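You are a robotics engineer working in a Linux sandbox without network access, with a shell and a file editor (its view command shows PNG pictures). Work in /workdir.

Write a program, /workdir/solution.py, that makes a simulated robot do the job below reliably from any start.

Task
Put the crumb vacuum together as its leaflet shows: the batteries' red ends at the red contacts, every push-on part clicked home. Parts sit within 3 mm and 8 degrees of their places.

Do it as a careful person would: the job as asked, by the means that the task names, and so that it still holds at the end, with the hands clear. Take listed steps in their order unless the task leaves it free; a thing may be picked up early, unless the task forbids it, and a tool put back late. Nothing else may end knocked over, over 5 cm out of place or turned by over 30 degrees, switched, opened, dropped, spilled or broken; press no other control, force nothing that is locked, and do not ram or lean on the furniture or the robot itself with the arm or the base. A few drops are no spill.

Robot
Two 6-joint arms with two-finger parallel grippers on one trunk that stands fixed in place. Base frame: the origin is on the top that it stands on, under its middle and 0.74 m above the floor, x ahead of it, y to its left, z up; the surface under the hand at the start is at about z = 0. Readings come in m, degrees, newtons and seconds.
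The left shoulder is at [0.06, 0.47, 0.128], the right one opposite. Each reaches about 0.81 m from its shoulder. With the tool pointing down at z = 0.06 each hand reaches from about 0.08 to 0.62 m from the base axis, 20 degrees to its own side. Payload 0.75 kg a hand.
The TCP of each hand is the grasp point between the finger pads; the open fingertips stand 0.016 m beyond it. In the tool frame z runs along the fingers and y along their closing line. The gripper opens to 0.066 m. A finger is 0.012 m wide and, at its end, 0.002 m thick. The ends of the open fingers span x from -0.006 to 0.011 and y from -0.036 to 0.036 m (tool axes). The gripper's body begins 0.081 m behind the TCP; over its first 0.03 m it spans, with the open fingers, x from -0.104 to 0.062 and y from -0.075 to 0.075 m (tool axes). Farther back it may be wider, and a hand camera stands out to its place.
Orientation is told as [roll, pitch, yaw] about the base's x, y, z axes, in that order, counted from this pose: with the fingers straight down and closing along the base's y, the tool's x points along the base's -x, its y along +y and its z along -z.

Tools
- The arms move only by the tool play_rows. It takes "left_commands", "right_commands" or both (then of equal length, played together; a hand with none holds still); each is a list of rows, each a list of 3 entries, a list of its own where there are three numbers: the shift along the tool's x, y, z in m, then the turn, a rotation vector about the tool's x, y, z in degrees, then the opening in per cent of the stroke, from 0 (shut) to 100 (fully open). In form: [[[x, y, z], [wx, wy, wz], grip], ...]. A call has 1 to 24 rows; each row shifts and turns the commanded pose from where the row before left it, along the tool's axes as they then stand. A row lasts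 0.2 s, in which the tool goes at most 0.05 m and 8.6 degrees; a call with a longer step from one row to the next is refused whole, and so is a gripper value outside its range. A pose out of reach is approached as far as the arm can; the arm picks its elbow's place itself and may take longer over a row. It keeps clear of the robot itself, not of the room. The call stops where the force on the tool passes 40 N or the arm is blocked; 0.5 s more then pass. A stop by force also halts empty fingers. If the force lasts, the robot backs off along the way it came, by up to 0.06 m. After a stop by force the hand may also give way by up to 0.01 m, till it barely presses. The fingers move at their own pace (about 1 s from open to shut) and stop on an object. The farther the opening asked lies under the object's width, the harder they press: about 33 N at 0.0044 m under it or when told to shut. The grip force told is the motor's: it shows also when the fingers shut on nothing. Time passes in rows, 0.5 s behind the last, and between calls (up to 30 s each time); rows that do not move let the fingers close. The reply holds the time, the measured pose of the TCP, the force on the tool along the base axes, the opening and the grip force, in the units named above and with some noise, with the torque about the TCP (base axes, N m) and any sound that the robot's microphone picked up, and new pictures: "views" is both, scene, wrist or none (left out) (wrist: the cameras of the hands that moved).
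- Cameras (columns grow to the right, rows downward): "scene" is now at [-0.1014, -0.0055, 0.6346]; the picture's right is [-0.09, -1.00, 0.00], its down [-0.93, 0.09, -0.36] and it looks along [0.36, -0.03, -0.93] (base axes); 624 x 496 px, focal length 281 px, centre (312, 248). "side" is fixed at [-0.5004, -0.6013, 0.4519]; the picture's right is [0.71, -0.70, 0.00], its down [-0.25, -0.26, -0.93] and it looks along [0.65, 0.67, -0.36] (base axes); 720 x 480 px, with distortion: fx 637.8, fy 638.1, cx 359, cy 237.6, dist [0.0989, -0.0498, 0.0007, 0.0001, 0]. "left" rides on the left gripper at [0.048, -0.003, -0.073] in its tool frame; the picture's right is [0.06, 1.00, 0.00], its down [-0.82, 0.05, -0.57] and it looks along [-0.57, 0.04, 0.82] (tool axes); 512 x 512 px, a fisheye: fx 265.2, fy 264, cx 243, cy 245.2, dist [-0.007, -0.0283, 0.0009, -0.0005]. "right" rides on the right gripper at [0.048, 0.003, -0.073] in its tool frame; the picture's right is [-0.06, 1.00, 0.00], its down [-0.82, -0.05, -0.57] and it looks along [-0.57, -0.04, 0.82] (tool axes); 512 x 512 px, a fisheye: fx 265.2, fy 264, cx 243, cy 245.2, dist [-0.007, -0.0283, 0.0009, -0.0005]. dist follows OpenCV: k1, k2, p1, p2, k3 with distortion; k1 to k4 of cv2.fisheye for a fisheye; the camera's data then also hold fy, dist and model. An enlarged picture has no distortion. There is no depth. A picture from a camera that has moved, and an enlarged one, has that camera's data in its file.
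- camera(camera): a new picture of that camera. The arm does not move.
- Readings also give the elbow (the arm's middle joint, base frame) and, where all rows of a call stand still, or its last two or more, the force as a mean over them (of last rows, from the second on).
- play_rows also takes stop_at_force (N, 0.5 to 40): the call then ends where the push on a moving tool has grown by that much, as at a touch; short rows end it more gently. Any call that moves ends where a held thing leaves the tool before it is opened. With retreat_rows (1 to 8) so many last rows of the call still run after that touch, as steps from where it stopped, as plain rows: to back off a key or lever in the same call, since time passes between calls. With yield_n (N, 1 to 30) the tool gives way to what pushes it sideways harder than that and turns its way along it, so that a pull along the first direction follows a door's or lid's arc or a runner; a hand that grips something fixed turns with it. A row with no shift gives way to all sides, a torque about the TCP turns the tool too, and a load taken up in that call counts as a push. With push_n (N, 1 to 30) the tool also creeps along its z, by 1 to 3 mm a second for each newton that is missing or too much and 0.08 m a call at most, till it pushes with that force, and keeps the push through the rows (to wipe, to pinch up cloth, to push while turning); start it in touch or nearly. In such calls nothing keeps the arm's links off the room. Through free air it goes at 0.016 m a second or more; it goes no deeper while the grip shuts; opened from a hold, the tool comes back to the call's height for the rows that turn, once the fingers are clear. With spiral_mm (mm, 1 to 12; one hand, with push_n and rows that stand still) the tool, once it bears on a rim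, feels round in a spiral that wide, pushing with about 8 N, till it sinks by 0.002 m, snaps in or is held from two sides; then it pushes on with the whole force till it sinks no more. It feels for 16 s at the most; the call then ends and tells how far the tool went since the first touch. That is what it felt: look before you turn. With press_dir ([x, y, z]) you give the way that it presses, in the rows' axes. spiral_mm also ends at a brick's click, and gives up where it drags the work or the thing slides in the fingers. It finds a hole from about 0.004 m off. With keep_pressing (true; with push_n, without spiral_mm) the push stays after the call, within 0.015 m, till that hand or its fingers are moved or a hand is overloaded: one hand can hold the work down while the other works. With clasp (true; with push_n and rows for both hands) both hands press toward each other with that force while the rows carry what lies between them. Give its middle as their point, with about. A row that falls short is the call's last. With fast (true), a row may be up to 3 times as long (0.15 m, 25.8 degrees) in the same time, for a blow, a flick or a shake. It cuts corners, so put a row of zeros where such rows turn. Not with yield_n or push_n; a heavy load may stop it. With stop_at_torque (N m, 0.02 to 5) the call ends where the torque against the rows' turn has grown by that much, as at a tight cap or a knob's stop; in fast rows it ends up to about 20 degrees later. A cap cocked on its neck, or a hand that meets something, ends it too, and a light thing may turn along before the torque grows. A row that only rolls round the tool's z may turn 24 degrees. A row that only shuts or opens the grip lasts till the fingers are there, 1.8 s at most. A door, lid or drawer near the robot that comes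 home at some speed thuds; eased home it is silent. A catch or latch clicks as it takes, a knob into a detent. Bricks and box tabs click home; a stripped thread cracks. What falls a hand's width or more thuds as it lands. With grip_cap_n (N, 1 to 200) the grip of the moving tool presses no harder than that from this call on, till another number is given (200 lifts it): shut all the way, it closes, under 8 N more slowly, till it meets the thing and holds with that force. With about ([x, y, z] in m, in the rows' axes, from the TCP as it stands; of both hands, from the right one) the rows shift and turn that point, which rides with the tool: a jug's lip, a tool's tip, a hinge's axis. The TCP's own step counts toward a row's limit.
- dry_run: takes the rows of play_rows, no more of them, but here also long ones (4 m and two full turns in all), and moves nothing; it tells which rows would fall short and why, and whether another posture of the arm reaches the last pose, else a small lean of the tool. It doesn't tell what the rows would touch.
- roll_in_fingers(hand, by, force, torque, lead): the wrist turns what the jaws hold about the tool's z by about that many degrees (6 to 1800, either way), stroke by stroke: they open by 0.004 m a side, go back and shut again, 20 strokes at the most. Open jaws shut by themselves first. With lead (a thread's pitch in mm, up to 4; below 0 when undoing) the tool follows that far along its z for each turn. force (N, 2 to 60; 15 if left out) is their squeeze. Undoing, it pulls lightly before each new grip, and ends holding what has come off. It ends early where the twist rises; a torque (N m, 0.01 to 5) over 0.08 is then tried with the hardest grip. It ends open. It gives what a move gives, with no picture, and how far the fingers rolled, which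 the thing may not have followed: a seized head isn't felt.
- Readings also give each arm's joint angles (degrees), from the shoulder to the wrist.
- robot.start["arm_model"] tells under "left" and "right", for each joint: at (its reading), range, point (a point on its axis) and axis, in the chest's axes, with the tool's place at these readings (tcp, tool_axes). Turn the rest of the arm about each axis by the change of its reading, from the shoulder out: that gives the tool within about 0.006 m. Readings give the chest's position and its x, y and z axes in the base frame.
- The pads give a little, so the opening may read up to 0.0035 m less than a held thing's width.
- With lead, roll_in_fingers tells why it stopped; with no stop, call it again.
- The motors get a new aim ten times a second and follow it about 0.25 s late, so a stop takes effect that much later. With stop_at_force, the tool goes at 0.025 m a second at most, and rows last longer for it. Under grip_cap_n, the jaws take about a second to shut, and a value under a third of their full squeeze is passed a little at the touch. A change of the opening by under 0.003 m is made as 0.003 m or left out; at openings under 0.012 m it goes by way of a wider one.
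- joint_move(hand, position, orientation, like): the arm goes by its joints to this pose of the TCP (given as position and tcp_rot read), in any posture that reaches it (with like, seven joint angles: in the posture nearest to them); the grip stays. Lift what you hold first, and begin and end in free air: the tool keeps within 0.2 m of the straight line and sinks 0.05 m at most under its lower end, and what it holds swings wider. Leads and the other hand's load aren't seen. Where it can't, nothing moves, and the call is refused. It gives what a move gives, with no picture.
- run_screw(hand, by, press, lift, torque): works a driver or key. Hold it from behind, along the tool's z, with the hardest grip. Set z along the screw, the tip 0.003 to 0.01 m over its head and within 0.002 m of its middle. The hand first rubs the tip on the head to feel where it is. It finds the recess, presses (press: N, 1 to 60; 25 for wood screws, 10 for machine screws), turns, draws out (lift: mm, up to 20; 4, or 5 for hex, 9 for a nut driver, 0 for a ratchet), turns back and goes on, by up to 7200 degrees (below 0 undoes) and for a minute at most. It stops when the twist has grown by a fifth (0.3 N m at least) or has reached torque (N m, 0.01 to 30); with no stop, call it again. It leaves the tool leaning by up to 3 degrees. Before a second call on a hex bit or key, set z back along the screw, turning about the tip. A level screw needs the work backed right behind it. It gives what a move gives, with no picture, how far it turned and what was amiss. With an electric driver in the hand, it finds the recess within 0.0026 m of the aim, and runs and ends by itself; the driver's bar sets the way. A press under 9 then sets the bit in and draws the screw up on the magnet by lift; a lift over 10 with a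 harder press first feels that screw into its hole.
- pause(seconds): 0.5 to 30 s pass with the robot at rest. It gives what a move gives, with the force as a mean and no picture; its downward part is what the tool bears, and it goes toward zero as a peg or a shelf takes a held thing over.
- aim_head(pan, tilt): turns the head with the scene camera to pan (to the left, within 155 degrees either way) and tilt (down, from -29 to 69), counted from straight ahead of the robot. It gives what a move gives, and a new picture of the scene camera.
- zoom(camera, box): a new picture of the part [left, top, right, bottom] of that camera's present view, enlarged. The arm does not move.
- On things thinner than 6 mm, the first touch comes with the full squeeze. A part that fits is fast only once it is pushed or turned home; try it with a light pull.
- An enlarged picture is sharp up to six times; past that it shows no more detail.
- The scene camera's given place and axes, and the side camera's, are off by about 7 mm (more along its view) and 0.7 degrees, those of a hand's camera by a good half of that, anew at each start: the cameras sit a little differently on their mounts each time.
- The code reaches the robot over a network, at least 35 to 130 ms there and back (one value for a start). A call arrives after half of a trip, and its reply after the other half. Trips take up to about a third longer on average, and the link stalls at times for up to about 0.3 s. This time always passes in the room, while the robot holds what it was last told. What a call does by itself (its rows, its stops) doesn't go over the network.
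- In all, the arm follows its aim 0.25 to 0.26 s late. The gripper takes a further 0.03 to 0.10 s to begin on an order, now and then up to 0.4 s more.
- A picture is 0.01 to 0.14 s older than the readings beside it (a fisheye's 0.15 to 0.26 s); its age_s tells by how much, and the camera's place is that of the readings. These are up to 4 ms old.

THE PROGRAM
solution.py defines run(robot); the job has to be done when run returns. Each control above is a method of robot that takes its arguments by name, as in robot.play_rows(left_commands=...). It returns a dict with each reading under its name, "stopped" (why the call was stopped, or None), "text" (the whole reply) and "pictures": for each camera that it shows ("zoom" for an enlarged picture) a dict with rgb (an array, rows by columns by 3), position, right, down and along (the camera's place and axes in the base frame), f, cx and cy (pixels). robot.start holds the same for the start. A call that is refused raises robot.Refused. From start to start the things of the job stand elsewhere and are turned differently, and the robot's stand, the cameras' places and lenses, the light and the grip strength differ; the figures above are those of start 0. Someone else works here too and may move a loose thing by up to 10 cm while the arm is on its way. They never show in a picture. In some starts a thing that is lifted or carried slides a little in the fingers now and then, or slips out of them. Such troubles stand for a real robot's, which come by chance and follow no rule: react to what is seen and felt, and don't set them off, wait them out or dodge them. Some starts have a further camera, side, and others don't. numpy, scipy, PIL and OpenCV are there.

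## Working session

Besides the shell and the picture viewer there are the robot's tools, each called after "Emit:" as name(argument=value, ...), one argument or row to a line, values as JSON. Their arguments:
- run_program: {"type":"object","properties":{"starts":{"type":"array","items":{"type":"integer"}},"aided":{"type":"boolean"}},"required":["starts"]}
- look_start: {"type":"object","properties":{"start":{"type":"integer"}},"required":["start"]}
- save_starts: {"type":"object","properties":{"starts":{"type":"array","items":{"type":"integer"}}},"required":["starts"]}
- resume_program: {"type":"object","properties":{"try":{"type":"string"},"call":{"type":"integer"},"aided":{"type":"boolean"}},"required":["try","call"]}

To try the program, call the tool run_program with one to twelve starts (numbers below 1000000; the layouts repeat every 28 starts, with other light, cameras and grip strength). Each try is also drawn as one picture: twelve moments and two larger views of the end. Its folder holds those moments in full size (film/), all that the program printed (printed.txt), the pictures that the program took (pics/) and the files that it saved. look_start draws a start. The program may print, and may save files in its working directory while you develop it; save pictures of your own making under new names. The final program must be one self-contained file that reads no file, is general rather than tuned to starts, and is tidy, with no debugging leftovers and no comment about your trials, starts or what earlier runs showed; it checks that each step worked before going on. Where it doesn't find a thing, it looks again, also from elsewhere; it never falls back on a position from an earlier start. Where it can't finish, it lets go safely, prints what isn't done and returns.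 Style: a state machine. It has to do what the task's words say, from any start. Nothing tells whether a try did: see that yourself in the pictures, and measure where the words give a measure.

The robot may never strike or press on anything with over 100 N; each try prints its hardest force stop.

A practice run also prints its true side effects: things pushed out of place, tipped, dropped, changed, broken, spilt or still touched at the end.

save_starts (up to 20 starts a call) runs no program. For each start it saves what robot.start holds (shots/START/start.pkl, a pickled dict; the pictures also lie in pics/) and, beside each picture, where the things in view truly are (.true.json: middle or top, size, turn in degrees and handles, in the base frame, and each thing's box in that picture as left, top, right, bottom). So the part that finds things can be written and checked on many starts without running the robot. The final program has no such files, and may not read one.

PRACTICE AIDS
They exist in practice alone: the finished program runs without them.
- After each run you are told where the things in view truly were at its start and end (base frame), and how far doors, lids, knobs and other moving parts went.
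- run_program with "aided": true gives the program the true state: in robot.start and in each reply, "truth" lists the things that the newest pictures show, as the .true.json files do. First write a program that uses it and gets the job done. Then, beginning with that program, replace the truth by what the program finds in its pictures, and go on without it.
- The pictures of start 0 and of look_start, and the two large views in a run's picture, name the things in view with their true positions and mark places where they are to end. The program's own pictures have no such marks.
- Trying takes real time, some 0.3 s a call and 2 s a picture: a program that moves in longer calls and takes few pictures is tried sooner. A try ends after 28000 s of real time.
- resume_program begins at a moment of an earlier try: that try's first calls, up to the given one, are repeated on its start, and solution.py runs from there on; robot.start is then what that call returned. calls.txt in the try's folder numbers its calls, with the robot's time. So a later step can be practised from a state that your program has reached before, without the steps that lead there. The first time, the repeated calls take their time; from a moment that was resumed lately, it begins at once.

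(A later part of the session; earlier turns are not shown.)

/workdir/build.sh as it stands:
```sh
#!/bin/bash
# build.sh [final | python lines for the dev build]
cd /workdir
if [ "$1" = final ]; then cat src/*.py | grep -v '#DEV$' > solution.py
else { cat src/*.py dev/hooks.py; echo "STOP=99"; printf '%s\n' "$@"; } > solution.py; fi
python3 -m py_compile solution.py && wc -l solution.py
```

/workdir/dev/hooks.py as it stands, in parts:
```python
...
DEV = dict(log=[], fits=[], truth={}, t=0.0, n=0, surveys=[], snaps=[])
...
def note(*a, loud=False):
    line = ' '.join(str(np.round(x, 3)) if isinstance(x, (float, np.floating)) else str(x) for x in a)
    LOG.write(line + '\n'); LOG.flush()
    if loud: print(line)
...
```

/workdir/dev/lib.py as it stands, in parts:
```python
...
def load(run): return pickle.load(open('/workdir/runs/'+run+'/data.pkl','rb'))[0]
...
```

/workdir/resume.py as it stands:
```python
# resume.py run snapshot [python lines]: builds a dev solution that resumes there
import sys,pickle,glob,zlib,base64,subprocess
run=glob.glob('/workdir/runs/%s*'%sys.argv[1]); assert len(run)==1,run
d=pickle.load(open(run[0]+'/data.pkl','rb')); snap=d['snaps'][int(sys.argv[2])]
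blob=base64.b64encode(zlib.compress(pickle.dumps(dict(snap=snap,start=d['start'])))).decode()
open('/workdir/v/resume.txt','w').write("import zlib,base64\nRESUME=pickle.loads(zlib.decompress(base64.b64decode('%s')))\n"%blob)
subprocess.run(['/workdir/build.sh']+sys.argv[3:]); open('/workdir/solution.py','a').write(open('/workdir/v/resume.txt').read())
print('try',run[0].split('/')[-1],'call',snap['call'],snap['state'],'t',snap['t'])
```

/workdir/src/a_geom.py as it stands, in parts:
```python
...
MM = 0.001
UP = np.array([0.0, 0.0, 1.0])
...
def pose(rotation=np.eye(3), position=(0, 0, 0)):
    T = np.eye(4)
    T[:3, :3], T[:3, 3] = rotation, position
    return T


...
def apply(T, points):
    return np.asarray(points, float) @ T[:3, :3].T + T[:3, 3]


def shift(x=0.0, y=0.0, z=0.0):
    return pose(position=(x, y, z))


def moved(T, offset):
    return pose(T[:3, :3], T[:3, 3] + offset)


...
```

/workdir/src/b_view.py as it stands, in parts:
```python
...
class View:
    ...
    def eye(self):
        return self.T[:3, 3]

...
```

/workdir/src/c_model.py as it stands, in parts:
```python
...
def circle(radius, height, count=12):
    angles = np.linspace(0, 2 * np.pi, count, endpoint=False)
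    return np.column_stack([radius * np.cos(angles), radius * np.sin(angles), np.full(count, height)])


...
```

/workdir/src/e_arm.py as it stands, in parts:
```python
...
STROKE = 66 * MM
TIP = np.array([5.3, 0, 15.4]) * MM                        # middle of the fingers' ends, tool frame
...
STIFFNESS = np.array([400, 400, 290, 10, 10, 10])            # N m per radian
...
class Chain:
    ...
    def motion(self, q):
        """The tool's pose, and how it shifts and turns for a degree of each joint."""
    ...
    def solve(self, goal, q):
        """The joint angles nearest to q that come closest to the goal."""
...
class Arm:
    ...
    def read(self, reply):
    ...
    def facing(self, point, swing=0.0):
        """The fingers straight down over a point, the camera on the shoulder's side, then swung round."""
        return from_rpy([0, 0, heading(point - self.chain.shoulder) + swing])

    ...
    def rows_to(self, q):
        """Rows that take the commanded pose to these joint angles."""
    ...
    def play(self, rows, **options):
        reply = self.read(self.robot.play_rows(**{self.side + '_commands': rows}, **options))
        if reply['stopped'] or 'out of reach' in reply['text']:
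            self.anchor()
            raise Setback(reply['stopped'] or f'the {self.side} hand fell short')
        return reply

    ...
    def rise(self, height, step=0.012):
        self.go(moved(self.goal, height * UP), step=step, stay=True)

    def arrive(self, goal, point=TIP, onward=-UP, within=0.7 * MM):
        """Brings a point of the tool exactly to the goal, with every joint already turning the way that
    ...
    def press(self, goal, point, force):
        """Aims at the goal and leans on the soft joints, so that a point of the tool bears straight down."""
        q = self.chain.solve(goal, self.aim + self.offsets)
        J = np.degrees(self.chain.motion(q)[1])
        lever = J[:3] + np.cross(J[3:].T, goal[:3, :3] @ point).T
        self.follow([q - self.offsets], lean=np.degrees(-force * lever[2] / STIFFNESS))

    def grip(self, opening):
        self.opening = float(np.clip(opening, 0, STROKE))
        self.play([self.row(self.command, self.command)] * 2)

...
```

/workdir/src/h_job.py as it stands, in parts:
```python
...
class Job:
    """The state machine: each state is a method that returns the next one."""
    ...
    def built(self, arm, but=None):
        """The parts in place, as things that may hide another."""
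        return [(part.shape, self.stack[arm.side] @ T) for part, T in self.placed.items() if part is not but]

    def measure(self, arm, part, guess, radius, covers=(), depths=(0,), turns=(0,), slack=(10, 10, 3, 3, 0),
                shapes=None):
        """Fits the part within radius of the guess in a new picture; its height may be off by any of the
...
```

```bash
cd /workdir && cat runs/018_start1/log.txt | cut -c1-190 && cat dev/fits.py dev/jl.py dev/lib.py && tail -5 runs/018_start1/calls.txt
```

```text
== [0] pick inlet valve t=59 call=37 cpu=1
  fit#0 inlet valve sup 0.90 n 455 at [ 96.14 185.66   9.85] d [ 0.1  -0.26  0.67] tilt 0.4 true [ 93. 185.   9.] 0
  at grip [ 0.53 -0.21 -0.35] [ 0.5 -1.  -1.5]
  width 26.1 [ 0.54 -0.71 -0.25]
  fit#1 inlet valve sup 0.87 n 382 at [ 96.12 185.62  31.18] d [-0.22  0.11  0.18] tilt 0.5 true [ 93. 185.  30.] 0
== [1] carry inlet valve t=79 call=51 cpu=2
  fit#2 inlet valve sup 0.95 n 365 at [195.    -7.89  26.48] d [-0.16 -0.74 -0.06] tilt 0.3 true [191.  -9.  26.] 0
  fit#3 dust pot sup 0.83 n 759 at [195.28  -9.52  20.99] d [-0.   -0.24 -0.2 ] tilt 0.1 true [191. -10.  21.] 0
== [2] insert inlet valve t=85 call=56 cpu=4
  push cmd 9.5 F 0 at [0.13 0.09 9.55] F [-1.9  6.8  0. ] tilt 0.2 w 28.7 
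  push cmd 7.5 F 0 at [ 0.38 -2.27  7.3 ] F [-0.3  0.4  1.4] tilt 0.4 w 28.7 
  push cmd 5.5 F 0 at [ 0.38 -2.27  7.1 ] F [ 1.9 -1.8  5.3] tilt 0.4 w 28.7 
  push cmd 5.5 F 3 at [ 0.5  -2.63  6.58] F [0.  0.4 6.8] tilt 0.6 w 28.7 
  push cmd 3.5 F 3 at [ 0.72 -2.39  5.18] F [-0.9  3.6  6.4] tilt 0.5 w 28.7 
  push cmd 3.5 F 6 at [ 0.96 -1.59  1.97] F [ 0.7 -1.3  5.2] tilt 0.4 w 29.0 
  push cmd 1.5 F 6 at [ 0.96 -1.69  1.67] F [1.2 1.4 8.7] tilt 0.4 w 28.7 
  push cmd -0.5 F 6 at [ 0.68 -2.12  1.26] F [ 0.8 -1.5  9.9] tilt 0.5 w 28.7 
  push cmd -0.5 F 9 at [ 0.8  -1.88 -0.26] F [ 0.6  2.6 10.5] tilt 0.7 w 29.0 
  push cmd -2.5 F 9 at [ 0.79 -1.85 -0.25] F [-1.7  8.1 11.5] tilt 0.6 w 28.7 
  push cmd -2.5 F 12 at [ 0.89 -1.95 -0.65] F [ 0.4  0.9 14.8] tilt 0.6 w 29.0 
  push cmd -2.5 F 15 at [ 1.09 -1.92 -2.94] F [-0.8  4.3 14.4] tilt 0.5 w 29.0 
  push cmd -2.5 F 18 at [ 1.1  -1.93 -4.05] F [ 1.7 -1.5 15.6] tilt 0.5 w 29.0 
  push cmd -2.5 F 21 at [ 0.99 -1.9  -5.94] F [-0.8  5.8 15.2] tilt 0.4 w 29.0 
  push cmd -2.5 F 24 at [ 1.09 -1.9  -6.04] F [ 1.9 -1.5 20.2] tilt 0.4 w 28.7 
  push cmd -2.5 F 27 at [ 1.1  -1.93 -6.05] F [-0.7  5.6 20. ] tilt 0.5 w 28.7 
  push cmd 0.0 F 0 at [ 0.9  -2.03 -6.05] F [0.  0.9 2.9] tilt 0.5 w 28.7 
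== [3] check inlet valve t=111 call=79 cpu=4
  fit#4 inlet valve sup 0.98 n 455 at [195.93 -10.19  17.27] d [ 0.62 -0.7   1.29] tilt 0.3 true [192. -11.  17.] 0
  sits [ 0.65 -0.7   1.29] 0.272
== [4] calibrate mesh filter t=112 call=81 cpu=4
== [5] locate mesh filter t=112 call=81 cpu=4
  fit#5 mesh filter sup 0.92 n 560 at [225.95 183.55   9.14] d [-0.96  1.21  0.78] tilt 0.2 true [223. 183.  10.] 0
== [6] pick mesh filter t=118 call=86 cpu=5
  fit#6 mesh filter sup 0.90 n 781 at [225.73 183.45   9.33] d [-0.23 -0.09  0.19] tilt 0.3 true [223. 183.  10.] 0
  at grip [-0.04 -1.33  0.78] [-0.3  0.  -1.8]
  width 4.9 [-0.35 -0.93  0.88]
  fit#7 mesh filter sup 0.91 n 309 at [225.27 184.1   29.51] d [-0.37  0.48  0.02] tilt 0.1 true [222. 183.  31.] 0
== [7] carry mesh filter t=144 call=103 cpu=6
  fit#8 mesh filter sup 0.91 n 311 at [204.2  -26.35  50.16] d [-0.29 -0.59  0.1 ] tilt 0.5 true [200. -27.  52.] 0
  fit#9 dust pot sup 0.80 n 494 at [195.65 -10.27  20.75] d [ 0.34 -0.78 -0.24] tilt 0.2 true [192. -11.  21.] 0
== [8] insert mesh filter t=150 call=108 cpu=7
  push cmd 15.5 F 0 at [ 0.63  1.21 14.91] F [-0.5  6.8 -2.1] tilt 0.4 w 4.9 
  push cmd 13.5 F 0 at [ 0.55 -1.37 13.34] F [ 1.1 -1.7  2.2] tilt 0.4 w 4.9 
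  push cmd 11.5 F 0 at [ 0.47 -1.51 12.02] F [ 1.  -2.8  4. ] tilt 0.5 w 4.9 
  push cmd 9.5 F 0 at [ 0.6  -2.08 11.6 ] F [ 0.3 -1.6  5.4] tilt 0.7 w 4.9 
  push cmd 9.5 F 3 at [ 0.15 -0.45  7.04] F [ 0.2 -1.2  2.8] tilt 0.3 w 4.9 
  push cmd 7.5 F 3 at [-0.19  0.49  4.18] F [0.7 1.8 2.6] tilt 0.1 w 4.9 
  push cmd 5.5 F 3 at [ 0.15 -0.58  3.26] F [ 1.  -1.8  2.3] tilt 0.1 w 4.9 
  push cmd 3.5 F 3 at [ 0.17 -0.52  1.34] F [ 1.  -1.2  2.8] tilt 0.2 w 4.9 
  push cmd 1.5 F 3 at [-0.03 -0.72  0.64] F [ 2.3 -2.2  6.3] tilt 0.2 w 4.9 
  push cmd -0.5 F 3 at [-0.02 -0.82  0.24] F [ 1.9 -1.9  9. ] tilt 0.2 w 4.9 
  push cmd -2.5 F 3 at [-0.01 -1.06  0.23] F [ 2.6 -3.3 11.5] tilt 0.3 w 4.9 
  push cmd -2.5 F 6 at [ 0.1  -1.29  0.22] F [-0.6  5.8 11.8] tilt 0.4 w 4.9 
  push cmd -2.5 F 9 at [ 0.1  -1.29  0.22] F [ 1.5 -0.5 15.7] tilt 0.4 w 4.9 
  push cmd -2.5 F 12 at [ 0.22 -1.33  0.11] F [ 0.   0.7 16.3] tilt 0.5 w 4.9 
  push cmd -2.5 F 15 at [ 0.22 -1.27  0.1 ] F [ 0.6  0.2 18. ] tilt 0.6 w 4.9 
  push cmd -2.5 F 18 at [ 0.33 -1.31  0.08] F [ 0.8 -1.9 21.9] tilt 0.7 w 4.9 
  push cmd -2.5 F 21 at [ 0.33 -1.31  0.08] F [ 0.7  1.9 21.2] tilt 0.7 w 4.9 
  push cmd -2.5 F 24 at [ 0.33 -1.41  0.08] F [ 0.6 -0.5 25.9] tilt 0.7 w 4.9 
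  push cmd -2.5 F 27 at [ 0.34 -1.45 -0.13] F [-0.6  5.2 25.6] tilt 0.8 w 4.9 
  push cmd 0.0 F 0 at [-0.23  0.07  1.24] F [-0.8  2.  -2.4] tilt 0.2 w 4.9 
== [9] check mesh filter t=181 call=136 cpu=7
  fit#10 mesh filter sup 0.86 n 838 at [195.53 -11.04  33.19] d [-0.14 -0.83  0.44] tilt 0.4 true [191. -12.  35.] 0
  sits [-0.12 -0.81  0.44] 0.387
== [10] calibrate fan housing t=183 call=138 cpu=8
== [11] locate fan housing t=183 call=138 cpu=8
  fit#11 fan housing sup 0.63 n 553 at [248.   317.04  21.37] d [-2.04 -0.22  1.26] tilt 0.5 true [246. 317.  20.] 0
== [12] pick fan housing t=190 call=143 cpu=9
  fit#12 fan housing sup 0.79 n 623 at [247.71 317.53  21.34] d [-0.29  0.49 -0.03] tilt 0.3 true [246. 317.  20.] 0
  at grip [-0.85  0.71 -1.36] [-1.6  1.2 -3.6]
  width 3.8 [-0.85  0.71 -1.16]
  fit#13 fan housing sup 0.79 n 459 at [249.62 315.21  43.76] d [-0.13 -0.28  0.06] tilt 0.6 true [248. 315.  43.] 1
== [13] carry fan housing t=212 call=158 cpu=10
  fit#14 fan housing sup 0.46 n 453 at [204.78 -30.8   57.56] d [-1.52 -1.92 -1.87] tilt 2.1 true [202. -30.  60.] 0
  fit#15 dust pot sup 0.61 n 150 at [196.57 -15.2   17.82] d [ 0.9  -4.99 -2.94] tilt 0.1 true [192. -12.  21.] 0
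== [14] insert fan housing t=219 call=163 cpu=11
  push cmd 10.5 F 0 at [-1.5   0.34 11.48] F [-1.   1.1 -0.4] tilt 0.1 w 3.8 
  push cmd 8.5 F 0 at [-1.6  -1.33  9.68] F [ 1.  -1.6  4.2] tilt 0.3 w 3.8 
  push cmd 6.5 F 0 at [-1.48 -2.08  8.87] F [ 0.7 -0.1  5.7] tilt 0.4 w 3.8 
  push cmd 6.5 F 3 at [-1.86 -2.58  7.86] F [-0.1 -0.1  7.6] tilt 0.6 w 3.8 
  push cmd 4.5 F 3 at [-1.86 -2.48  7.86] F [-0.5 -0.1  8.2] tilt 0.6 w 3.8 
  push cmd 4.5 F 6 at [-1.86 -2.68  7.56] F [-0.3 -0.4 10.6] tilt 0.6 w 3.8 
  push cmd 4.5 F 9 at [-1.43 -2.83  7.16] F [-0.8  1.4 13.8] tilt 0.7 w 3.8 
  push cmd 4.5 F 12 at [-1.77 -3.26  6.55] F [ 0.  -2.7 16.6] tilt 0.8 w 3.8 
  push cmd 4.5 F 15 at [-1.6  -3.4   6.33] F [ 0.7 -2.3 17.5] tilt 0.9 w 3.8 
  push cmd 4.5 F 18 at [-1.6  -3.5   6.23] F [ 0.1 -2.7 20.9] tilt 0.9 w 3.8 
  push cmd 4.5 F 21 at [-1.55 -3.48  6.22] F [-2.4  6.2 22.4] tilt 0.9 w 3.8 
  push cmd 4.5 F 24 at [-1.5  -3.47  6.22] F [ 0.4 -1.5 28.2] tilt 0.9 w 3.8 
  push cmd 4.5 F 27 at [-1.38 -3.49  6.2 ] F [-1.9  4.7 26. ] tilt 1.1 w 3.8 
  push cmd 0.0 F 0 at [-1.8  -0.38  6.48] F [ 0.4 -0.1 -3.5] tilt 0.2 w 3.8 
== [15] check fan housing t=245 call=185 cpu=12
  fit#16 fan housing sup 0.65 n 968 at [195.54 -14.64  54.57] d [-1.04  0.53  7.76] tilt 6.2 true [192. -15.  55.] 6
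  sits [-1.18  2.25  7.85] 6.208
== [16] calibrate fan wheel t=247 call=187 cpu=12
== [17] locate fan wheel t=247 call=187 cpu=12
  fit#17 fan wheel sup 0.77 n 582 at [ 73.54 311.    13.04] d [ 1.91 -1.04  0.6 ] tilt 0.7 true [ 71. 310.  13.] 0
== [18] pick fan wheel t=255 call=192 cpu=13
  fit#18 fan wheel sup 0.63 n 950 at [ 73.45 310.9   12.58] d [-0.1  -0.1  -0.46] tilt 1.1 true [ 71. 310.  13.] 0
  at grip [-0.26  1.07  0.15] [-1.4 -0.5 -3.7]
  width 12.2 [-0.27  1.27  0.25]
  fit#19 fan wheel sup 0.59 n 648 at [ 73.6  309.37  33.35] d [0.09 0.08 0.98] tilt 0.3 true [ 71. 309.  33.] 0
== [19] carry fan wheel t=274 call=206 cpu=14
  fit#20 fan wheel sup 0.63 n 618 at [198.41 -11.09  64.21] d [-0.11 -0.56 -0.07] tilt 3.5 true [194. -12.  65.] 3
  fit#21 fan housing sup 0.11 n 337 at [210.16 -21.5   43.78] d [13.58 -6.33 -3.03] tilt 0.0 true [215. -88.  55.] 7
e 1040, in run
    state = state()
  File "solution.py", line 1257, in carry
    self.measure_base(arm, step.base, 0.01, (-3, 0, 3))
    ~~~~~~~~~~~~~~~~~^^^^^^^^^^^^^^^^^^^^^^^^^^^^^^^^^^
  File "solution.py", line 1119, in measure_base
    T = self.measure(arm, base, guess, radius, covers, depths, slack=(10, 10, 1.5, 0.7, 0)).T
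        ~~~~~~~~~~~~^^^^^^^^^^^^^^^^^^^^^^^^^^^^^^^^^^^^^^^^^^^^^^^^^^^^^^^^^^^^^^^^^^^^^^^
  File "solution.py", line 1100, in measure
    raise Setback(f'the {part.name} is not where it was expected')
<run_path>.Setback: the fan housing is not where it was expected

# fits.py run cols size idx... (or regex on 'idx name state')
exec(open('/workdir/dev/lib.py').read())
def getfit(d,i):
    f=d['fits'][i]; p=dict(f['pic']); p['rgb']=cv2.imdecode(f['jpg'],1); v=View(p,f['T']); v.hidden=np.unpackbits(f['hidden']).reshape(v.hidden.shape)
    return f,v,globals()[f['shape']],[(globals()[n],T) for n,T in f['covers']]
if __name__=='__main__' and len(sys.argv)>4:
    d=pickle.load(open(glob.glob('/workdir/runs/%s*/data.pkl'%sys.argv[1])[0],'rb')); ims=[]
    for i,f in enumerate(d['fits']):
        if any((a==str(i)) if a.isdigit() else re.search(a,f['name']+' '+f['state']) for a in sys.argv[4:]):
            f,v,S,cov=getfit(d,i); ims.append(overlay(v,[(S,f['found'],cov)],int(sys.argv[3]),'%d %s %s %.2f'%(i,f['name'],f['state'],f['support']),crop=f['support']>.3,pad=30))
    sheet(ims,int(sys.argv[2]))
exec(open('/workdir/dev/lib.py').read())
np.set_printoptions(precision=2,suppress=True,linewidth=170)
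d=pickle.load(open(glob.glob('/workdir/runs/%s*/data.pkl'%sys.argv[1])[0],'rb')); t0,t1=float(sys.argv[2]),float(sys.argv[3]); last=None
for side,t,c,q,F,M,w,st in d['log']:
    if c is not None and t0<=t<=t1:
        print(side[0],'%.1f'%t,st,'lag',c-q,'dq',q-(q if last is None else last),'F',F,'w%.1f'%(w*1000)); last=q
import sys,pickle,glob,time,re,os
for _f in sorted(glob.glob('/workdir/src/[a-f]_*.py')): exec(compile(open(_f).read(),_f,'exec'))
np.set_printoptions(precision=4,suppress=True,linewidth=170)
def tr(p):
    t=p['truth']; return t['things'] if isinstance(t,dict) else t
def truth(p,n): return [x for x in tr(p) if x['name']==n][-1]
def load(run): return pickle.load(open('/workdir/runs/'+run+'/data.pkl','rb'))[0]
def overlay(v,items,size=500,text='',crop=True,pad=12,gamma=0.75):
    pts=[]
    for it in items:
        P,t=visible_edges(v,it[0],it[1],it[2] if len(it)>2 else ()); pts.append(v.project(apply(it[1],P)) if len(P) else np.zeros((0,2)))
    A=np.concatenate(pts)
    if crop and len(A):
        lo=A.min(0)-pad; hi=A.max(0)+pad; c=(lo+hi)/2; h=(hi-lo).max()/2
    else: c=np.array([v.width,v.height])/2; h=max(v.width,v.height)/2
    s=size/(2*h); M=np.array([[s,0,size/2-s*c[0]],[0,s,size/2-s*c[1]]])
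    im=cv2.warpAffine(v.rgb[...,::-1].copy(),M,(size,size),flags=cv2.INTER_CUBIC); im=(255*(im/255.)**gamma).astype(np.uint8)
    for k,p in enumerate(pts):
        for q in p@M[:,:2].T+M[:,2]: cv2.circle(im,(int(q[0]*8),int(q[1]*8)),5,[(0,255,255),(255,0,255),(0,255,0),(255,255,0)][k%4],-1,cv2.LINE_AA,3)
    for k,l in enumerate(text.split('\n')): cv2.putText(im,l,(3,12+13*k),0,0.42,(0,0,0),3); cv2.putText(im,l,(3,12+13*k),0,0.42,(255,255,255),1)
    return im
def sheet(ims,cols,out='/workdir/v/a.png'):
    H=max(i.shape[0] for i in ims);W=max(i.shape[1] for i in ims)
    M=np.zeros((H*((len(ims)+cols-1)//cols),W*cols,3),np.uint8)
    for k,i in enumerate(ims): M[k//cols*H:k//cols*H+i.shape[0],k%cols*W:k%cols*W+i.shape[1]]=i
    cv2.imwrite(out,M)
def V(p): return View(p,camera_pose(p))
I4=np.eye(4)

def note(*a): print(*[np.round(x,3) if isinstance(x,(float,np.floating,np.ndarray)) else x for x in a])
207 275.2 s dry_run
208 276.0 s play_rows
209 280.8 s play_rows
210 280.9 s zoom
211 281.3 s camera
```

View /workdir/runs/018_start1/film.png

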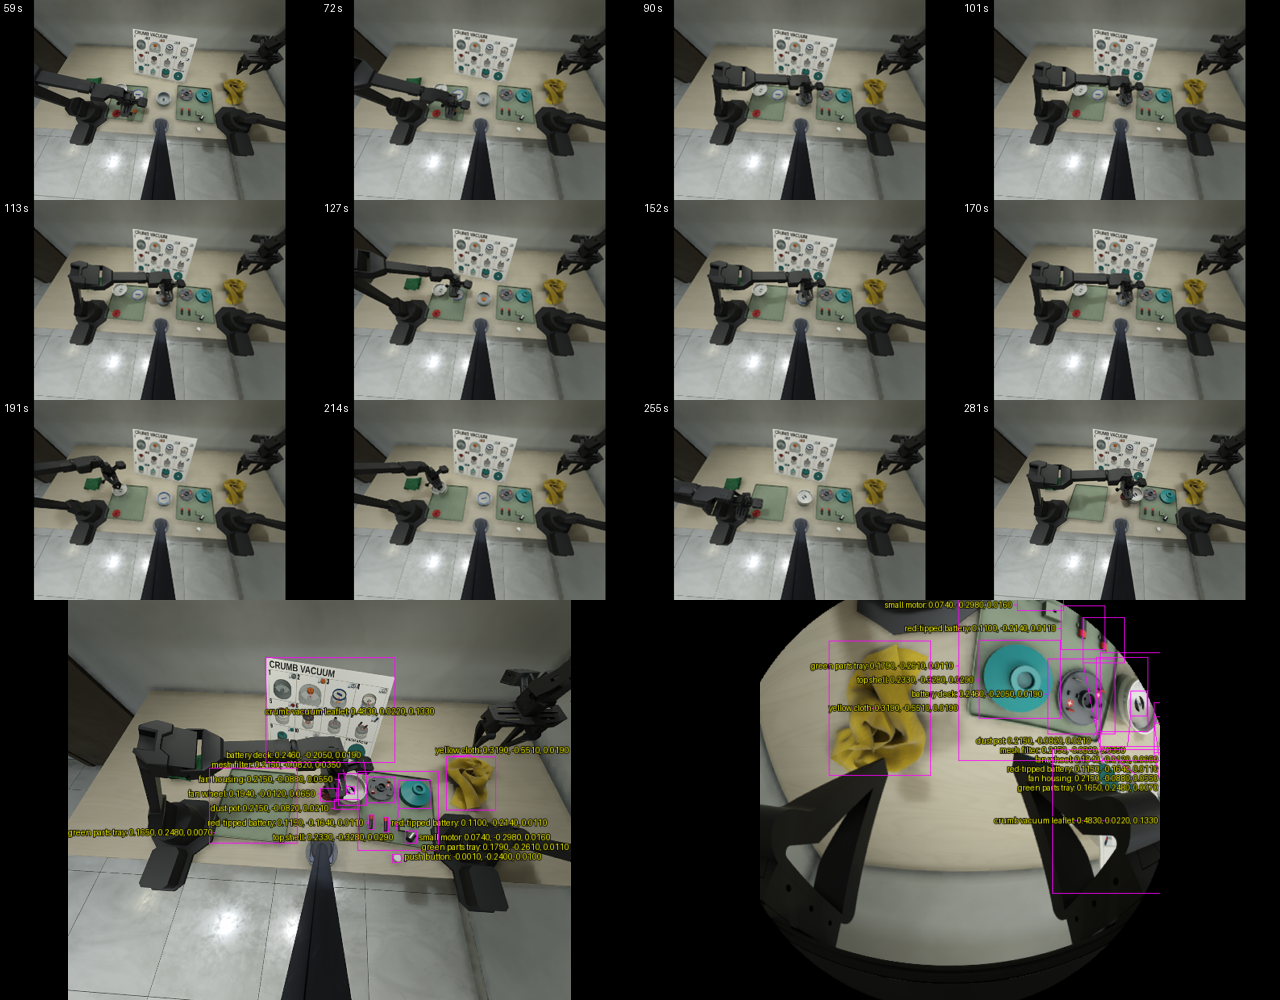

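```bash
cd /workdir && python3 dev/jl.py 018 150 168 | cut -c1-170; python3 dev/fits.py 018 2 560 13 14 15 16
```

```text
l 151.7 insert lag [ 0.1  -2.   -0.26 -0.04  0.17 -0.44] dq [0. 0. 0. 0. 0. 0.] F [  4.  -13.5  -0.9] w4.9
l 152.4 insert lag [ 0.06 -2.15 -0.93 -0.04  0.06 -0.55] dq [ 0.03 -0.09 -0.74 -0.    1.23  0.11] F [ 0.3 -1.1 -4.6] w4.9
l 154.6 insert lag [-0.14 -1.45 -0.06 -0.13 -0.36 -0.28] dq [ 0.    0.33  0.42  0.21 -1.05  0.07] F [-0.4  2.5 -1.2] w4.9
l 156.8 insert lag [-0.07 -1.17 -0.66 -0.04  0.14 -0.13] dq [-0.02 -0.71  0.97 -0.2  -0.76  0.05] F [ 0.4 -0.9 -0.7] w4.9
l 158.9 insert lag [-0.   -1.31 -0.16 -0.09 -0.29  0.04] dq [-0.02  0.34 -0.92  0.1   0.78 -0.06] F [-0.9  1.8 -1.6] w4.9
l 161.1 insert lag [-0.1  -1.3  -0.04 -0.21 -0.23  0.04] dq [ 0.15 -0.05  0.08  0.11 -0.23  0.13] F [ 0.9 -3.5  0. ] w4.9
l 163.2 insert lag [-0.04 -1.38 -0.14  0.04 -0.46 -0.11] dq [-0.09  0.07  0.22 -0.32  0.21  0.19] F [-0.5  6.8 -2.1] w4.9
l 164.0 insert lag [ 0.18 -0.75  0.32  0.04 -0.16  0.11] dq [-0.    0.04  0.23  0.21 -0.96  0.06] F [ 1.1 -1.7  2.2] w4.9
l 164.7 insert lag [ 0.16 -0.65  0.29  0.05 -0.12  0.09] dq [ 0.01  0.02  0.22 -0.   -0.34  0.02] F [ 1.  -2.8  4. ] w4.9
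l 165.5 insert lag [ 0.16 -0.52  0.37  0.04 -0.14  0.08] dq [ 0.   -0.01  0.11  0.   -0.29  0.01] F [ 0.3 -1.6  5.4] w4.9
l 166.3 insert lag [ 0.16 -0.55  0.06  0.06  0.08  0.07] dq [ 0.    0.25  0.48 -0.01 -0.33  0.01] F [ 0.2 -1.2  2.8] w4.9
l 167.0 insert lag [ 0.15 -0.72  0.18  0.07 -0.27  0.06] dq [ 0.01  0.29  0.07 -0.    0.04  0.01] F [0.7 1.8 2.6] w4.9
l 167.8 insert lag [ 0.15 -0.72  0.4   0.07 -0.29  0.17] dq [-0.    0.13 -0.04  0.   -0.29 -0.1 ] F [ 1.  -1.8  2.3] w4.9
```

View /workdir/v/a.png

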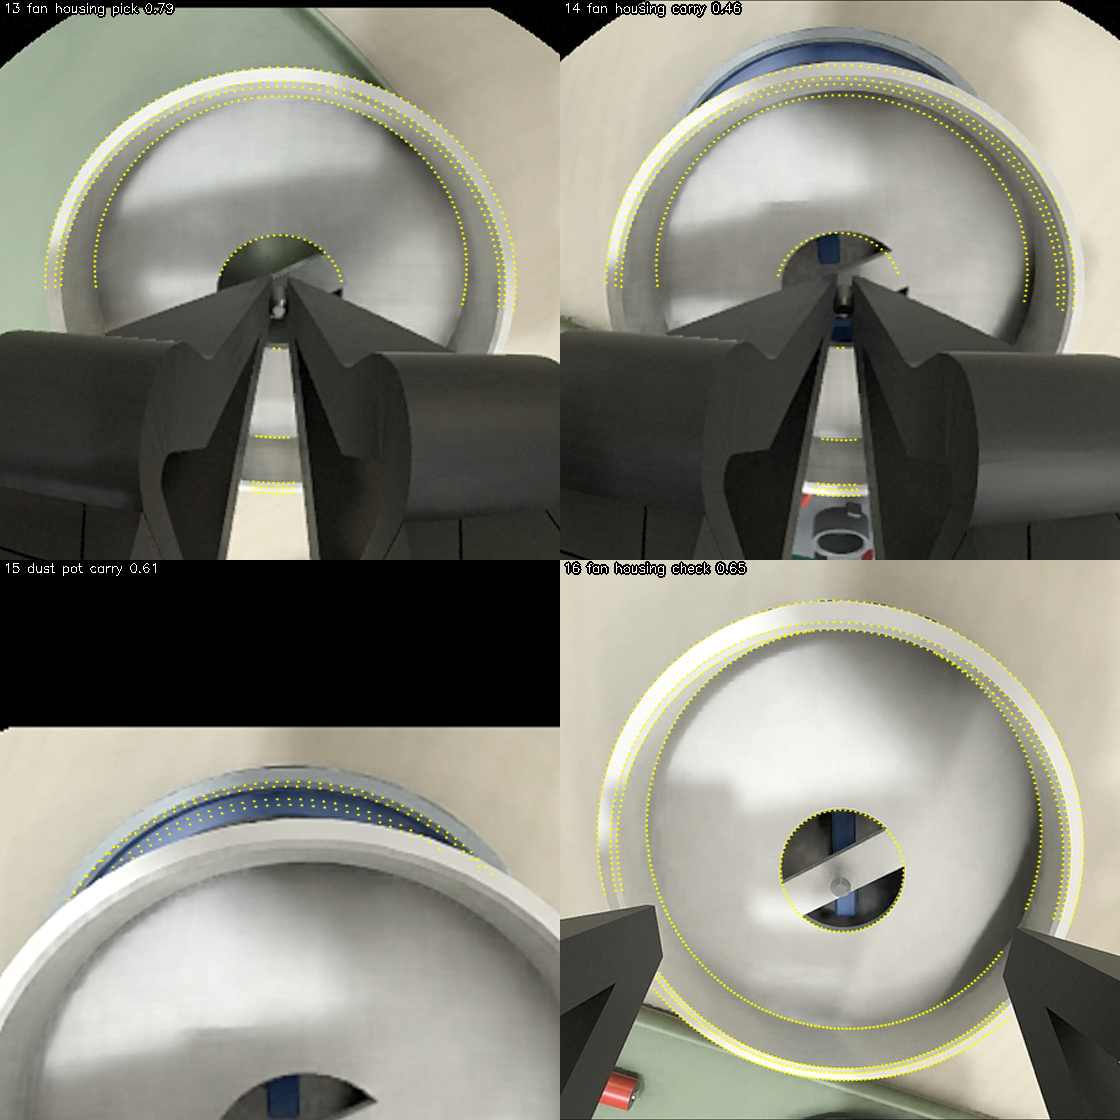

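```bash
cd /workdir && cat > dev/x1.py <<'EOF'
def check(self):
    arm, step = self.arm, self.step
    arm.grip(STROKE)
    found = self.measure(arm, step.part, self.goal, 6 * MM, self.built(arm, step.part), (0, 4, 8), slack=(5, 5, 5, 5, 0))
    arm.grip(14 * MM)
    top = apply(found.T, (0, 0, 10 * MM))
    tool = pose(arm.facing(top), top) @ shift(*-TIP)
    arm.arrive(moved(tool, 3 * MM * UP))
    for F in range(0, 34, 3):
        q = arm.chain.solve(moved(tool, -2 * MM * UP), arm.aim + arm.offsets)
        J = np.degrees(arm.chain.motion(q)[1]); lever = J[:3] + np.cross(J[3:].T, tool[:3, :3] @ TIP).T
        r = arm.play(arm.rows_to(q - arm.offsets + arm.trim + np.degrees(-F * lever[2] / STIFFNESS)))
        note('F', F, (apply(arm.tool, TIP) - top) / MM, arm.force, [l for l in r['text'].split('\n') if not l.startswith(('time', 'left_', 'right_', 'chest', 'head'))], [k for k in r if not k.startswith(('left_', 'right_'))] if F == 0 else '')
    arm.press(tool, TIP, 0)
    arm.rise(0.045, step=8 * MM); arm.grip(STROKE)
    found = self.measure(arm, step.part, self.goal, 6 * MM, self.built(arm, step.part), (0, 4, 8), slack=(5, 5, 5, 5, 0))
    # joint ramps
    DEV['state'] = 'ramp'; base = arm.aim + arm.trim; DEV['ramp'] = []
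    for j, amp in ((0, 0.5), (1, 1.4), (2, 1.2), (3, 0.6), (4, 0.8)):
        for s in list(np.arange(0, 1, 0.08)) + list(np.arange(1, -1, -0.08)) + list(np.arange(-1, 0.01, 0.08)):
            c = base + np.eye(6)[j] * amp * s
            arm.play(arm.rows_to(c)); DEV['ramp'].append((j, c - base, arm.joints - base, arm.tool[:3, 3]))
Job.check = check
EOF
python3 resume.py 018 3 "$(cat dev/x1.py)"
```

```text
1397 solution.py
try 018_start1 call 79 check t 110.7
```

Emit:
resume_program(
  try="018_start1",
  call=79,
  aided=true,
)

```text
start 1: the program ran to its end; ended at 333 s after 280 calls; force stops 0; side effects: none; picture: runs/019_start1/film.png
truly, at the start (base frame, m): dust pot middle [0.191, -0.01, 0.021], turned 162.0 degrees; mesh filter middle [0.223, 0.183, 0.01], turned -92.0 degrees; fan wheel middle [0.071, 0.31, 0.013], turned -70.0 degrees; small motor middle [0.077, -0.274, 0.016], turned -128.0 degrees; red-tipped battery middle [0.111, -0.14, 0.011], turned -94.0 degrees; red-tipped battery middle [0.108, -0.19, 0.011], turned -94.0 degrees; inlet valve middle [0.093, 0.185, 0.009], turned -92.0 degrees; fan housing middle [0.246, 0.317, 0.02], turned -106.0 degrees; battery deck middle [0.244, -0.176, 0.019], turned -94.0 degrees; top shell middle [0.236, -0.3, 0.029], turned -94.0 degrees; push button middle [-0.001, -0.24, 0.01], turned 156.0 degrees; crumb vacuum leaflet middle [0.483, 0.022, 0.133], turned -101.0 degrees; green parts tray middle [0.18, -0.234, 0.011], turned -94.0 degrees; green parts tray middle [0.165, 0.248, 0.007], turned -92.0 degrees; yellow cloth middle [0.319, -0.551, 0.019], its own corners [[0.415, -0.625, 0.001], [0.371, -0.531, 0.001], [0.205, -0.461, 0.001], [0.344, -0.548, 0.047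]], 27% lying open
truly, at the end (base frame, m): dust pot middle [0.192, -0.011, 0.021], turned 163.0 degrees; mesh filter middle [0.223, 0.183, 0.01], turned -92.0 degrees; fan wheel middle [0.071, 0.31, 0.013], turned -70.0 degrees; small motor middle [0.077, -0.274, 0.016], turned -128.0 degrees; red-tipped battery middle [0.111, -0.14, 0.011], turned -94.0 degrees; red-tipped battery middle [0.108, -0.19, 0.011], turned -94.0 degrees; inlet valve middle [0.192, -0.011, 0.017], turned -73.0 degrees; fan housing middle [0.246, 0.317, 0.02], turned -106.0 degrees; battery deck middle [0.244, -0.176, 0.019], turned -94.0 degrees; top shell middle [0.236, -0.3, 0.029], turned -94.0 degrees; push button middle [-0.001, -0.24, 0.01], turned 156.0 degrees; green parts tray middle [0.18, -0.234, 0.011], turned -94.0 degrees; yellow cloth middle [0.319, -0.551, 0.019], its own corners [[0.415, -0.625, 0.001], [0.371, -0.531, 0.001], [0.205, -0.461, 0.001], [0.344, -0.548, 0.047]], 27% lying open; green parts tray middle [0.165, 0.248, 0.007], turned -92.0 degrees; crumb vacuum leaflet middle [0.483, 0.022, 0.133], turned -101.0 degrees
```

```bash
cd /workdir && cut -c1-330 runs/019_start1/log.txt; cat > dev/t30.py <<'EOF'
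import pickle,numpy as np,cv2
d=pickle.load(open('/workdir/runs/019_start1/data.pkl','rb')); R=d['ramp']
im=np.full((760,1200,3),255,np.uint8)
for j in range(5):
    r=[x for x in R if x[0]==j]; c=np.array([x[1][j] for x in r]); q=np.array([x[2] for x in r])
    ox,oy=200+400*(j%3),190+380*(j//3); s=170/np.abs(c).max()
    cv2.line(im,(ox-180,oy),(ox+180,oy),(200,200,200));cv2.line(im,(ox,oy-180),(ox,oy+180),(200,200,200)); cv2.line(im,(ox-180,oy+180),(ox+180,oy-180),(200,200,200))
    for k in range(6):
        col=(0,0,0) if k==j else [(255,0,0),(0,160,0),(0,0,255),(255,0,255),(0,170,255),(255,200,0)][k]
        y=q[:,k]-(q[0,k] if k!=j else q[:,k].mean())
        P=np.stack([ox+c*s,oy-y*s],1).astype(np.int32); cv2.polylines(im,[P],False,col,1,cv2.LINE_AA)
        if k==j:
            for p in P: cv2.circle(im,tuple(p),2,col,-1)
    cv2.putText(im,'J%d amp %.1f mean %.2f'%(j+1,np.abs(c).max(),q[:,j].mean()),(ox-180,oy-170),0,0.5,(0,0,0))
cv2.imwrite('/workdir/v/a.png',im)
EOF
python3 dev/t30.py
```

```text
== [0] check inlet valve t=111 call=79 cpu=0
  fit#0 inlet valve sup 0.98 n 455 at [195.97 -10.28  17.26] d [ 0.66 -0.78  1.27] tilt 0.3 true [192. -11.  17.] 0
F 0 [ 0.78 -1.61  2.03] [-1.   2.6  0.8] ["left joints allow a turn about the tool's z of: [170.0, -180.0]"] ['stopped', 'text', 'time', "left joints allow a turn about the tool's z of", 'chest position', 'chest axes', 'head pan, tilt', 'truth', 'pictures']
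F 3 [ 0.56 -2.15  0.42] [-1.4  3.8  2.4] ["left joints allow a turn about the tool's z of: [170.0, -180.0]"] 
F 6 [ 0.67 -2.35  0.02] [0.6 0.3 2.6] ["left joints allow a turn about the tool's z of: [170.0, -180.0]"] 
F 9 [ 0.37 -2.15 -0.58] [ 1.2 -2.8  7. ] ["left joints allow a turn about the tool's z of: [170.0, -180.0]"] 
F 12 [ 0.37 -2.15 -0.58] [-1.8  1.3  7.8] ["left joints allow a turn about the tool's z of: [170.0, -180.0]"] 
F 15 [ 0.37 -2.15 -0.58] [ 1.8 -5.1 13.1] ["left joints allow a turn about the tool's z of: [170.0, -180.0]"] 
F 18 [ 0.37 -2.05 -0.58] [-0.7 -1.6 13.9] ["left joints allow a turn about the tool's z of: [170.0, -180.0]"] 
F 21 [ 0.42 -2.12 -0.61] [ 1.9 -3.7 17.7] ["left joints allow a turn about the tool's z of: [170.0, -180.0]"] 
F 24 [ 0.41 -2.1  -0.6 ] [-1.4  5.4 15.3] ["left joints allow a turn about the tool's z of: [170.0, -180.0]"] 
F 27 [ 0.41 -2.1  -0.6 ] [-0.6 -1.7 20.1] ["left joints allow a turn about the tool's z of: [170.0, -180.0]"] 
F 30 [ 0.42 -2.12 -0.61] [-1.4  6.1 18.5] ["left joints allow a turn about the tool's z of: [170.0, -180.0]"] 
F 33 [ 0.52 -2.12 -0.71] [-0.2  0.  24.2] ["left joints allow a turn about the tool's z of: [170.0, -180.0]"] 
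  fit#1 inlet valve sup 0.98 n 454 at [196.01 -10.08  17.47] d [ 0.7  -0.58  1.48] tilt 0.3 true [192. -11.  17.] 0
```

View /workdir/v/a.png

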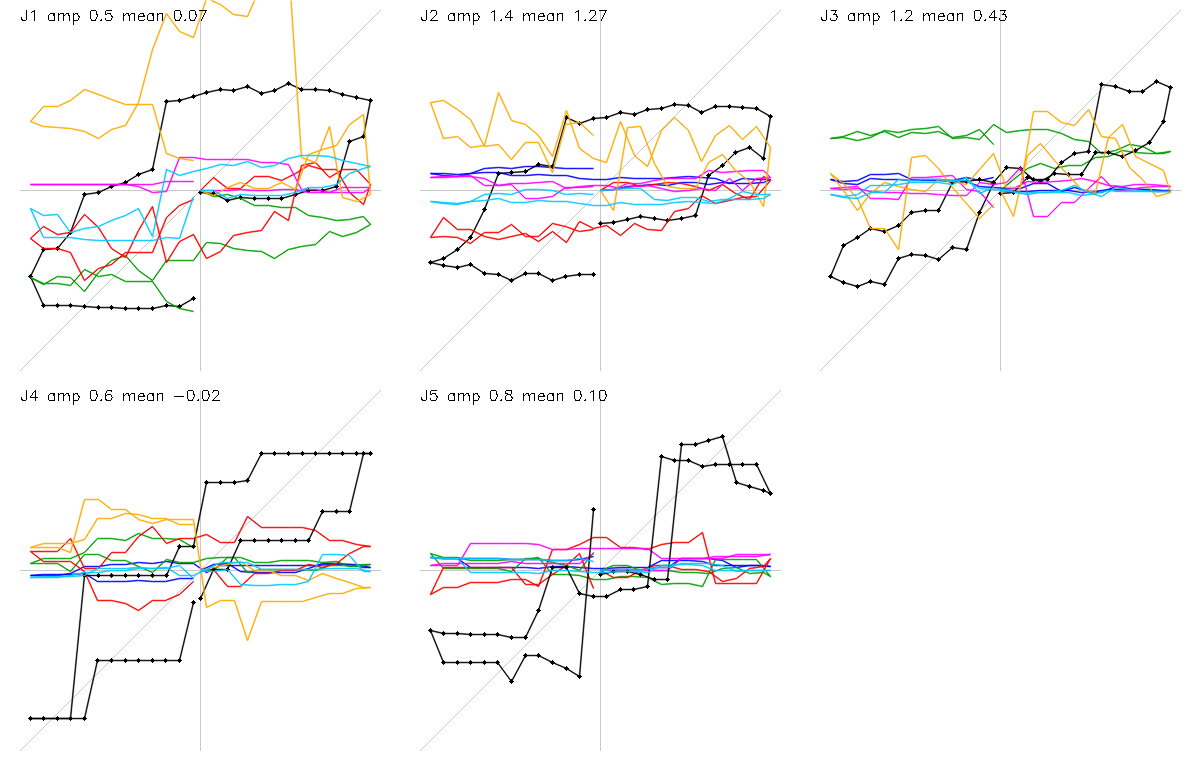

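```bash
cd /workdir && cat > dev/x2.py <<'EOF'
def check(self):
    arm = self.arm
    DEV['state'] = 'ramp'; base = arm.aim + arm.trim; DEV['ramp'] = []
    def rec(tag, r):
        DEV['ramp'].append((tag, r['time'], arm.joints - base, arm.tool[:3, 3], r['left_joint angles'], r['left_wrist_force'], r['left_moment'], r['left_tcp_rot']))
    z = [[0, 0, 0], [0, 0, 0], 100 * arm.opening / STROKE]
    for k in range(25): rec('zero', arm.play([z]))
    for k in range(15): rec('pause', arm.read(self.robot.pause(seconds=1.0)))
    for k in range(30): rec('tiny', arm.play([[[0, 0, 1e-5], [0, 0, 0], z[2]]]))
    for k in range(30): rec('x.1', arm.play([[[0, 1e-4, 0], [0, 0, 0], z[2]]]))
Job.check = check
EOF
python3 resume.py 018 3 "$(cat dev/x2.py)"
```

```text
1385 solution.py
try 018_start1 call 79 check t 110.7
```

Emit:
resume_program(
  try="018_start1",
  call=79,
)

```text
start 1: the program ran to its end; ended at 198 s after 100 calls; force stops 0; side effects: none; picture: runs/020_start1/film.png
truly, at the start (base frame, m): dust pot middle [0.191, -0.01, 0.021], turned 162.0 degrees; mesh filter middle [0.223, 0.183, 0.01], turned -92.0 degrees; fan wheel middle [0.071, 0.31, 0.013], turned -70.0 degrees; small motor middle [0.077, -0.274, 0.016], turned -128.0 degrees; red-tipped battery middle [0.111, -0.14, 0.011], turned -94.0 degrees; red-tipped battery middle [0.108, -0.19, 0.011], turned -94.0 degrees; inlet valve middle [0.093, 0.185, 0.009], turned -92.0 degrees; fan housing middle [0.246, 0.317, 0.02], turned -106.0 degrees; battery deck middle [0.244, -0.176, 0.019], turned -94.0 degrees; top shell middle [0.236, -0.3, 0.029], turned -94.0 degrees; push button middle [-0.001, -0.24, 0.01], turned 156.0 degrees; crumb vacuum leaflet middle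 [0.483, 0.022, 0.133], turned -101.0 degrees; green parts tray middle [0.18, -0.234, 0.011], turned -94.0 degrees; green parts tray middle [0.165, 0.248, 0.007], turned -92.0 degrees; yellow cloth middle [0.319, -0.551, 0.019], its own corners [[0.415, -0.625, 0.001], [0.371, -0.531, 0.001], [0.205, -0.461, 0.001], [0.344, -0.548, 0.047]], 27% lying open
truly, at the end (base frame, m): dust pot middle [0.192, -0.011, 0.021], turned 163.0 degrees; mesh filter middle [0.223, 0.183, 0.01], turned -92.0 degrees; fan wheel middle [0.071, 0.31, 0.013], turned -70.0 degrees; small motor middle [0.077, -0.274, 0.016], turned -128.0 degrees; red-tipped battery middle [0.111, -0.14, 0.011], turned -94.0 degrees; red-tipped battery middle [0.108, -0.19, 0.011], turned -94.0 degrees; inlet valve middle [0.192, -0.011, 0.017], turned -73.0 degrees; fan housing middle [0.246, 0.317, 0.02], turned -106.0 degrees; battery deck middle [0.244, -0.176, 0.019], turned -94.0 degrees; top shell middle [0.236, -0.3, 0.029], turned -94.0 degrees; push button middle [-0.001, -0.24, 0.01], turned 156.0 degrees; green parts tray middle [0.18, -0.234, 0.011], turned -94.0 degrees; yellow cloth middle [0.319, -0.551, 0.019], its own corners [[0.415, -0.625, 0.001], [0.371, -0.531, 0.001], [0.205, -0.461, 0.001], [0.344, -0.548, 0.047]], 27% lying open; green parts tray middle [0.165, 0.248, 0.007], turned -92.0 degrees; crumb vacuum leaflet middle [0.483, 0.022, 0.133], turned -101.0 degrees
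```

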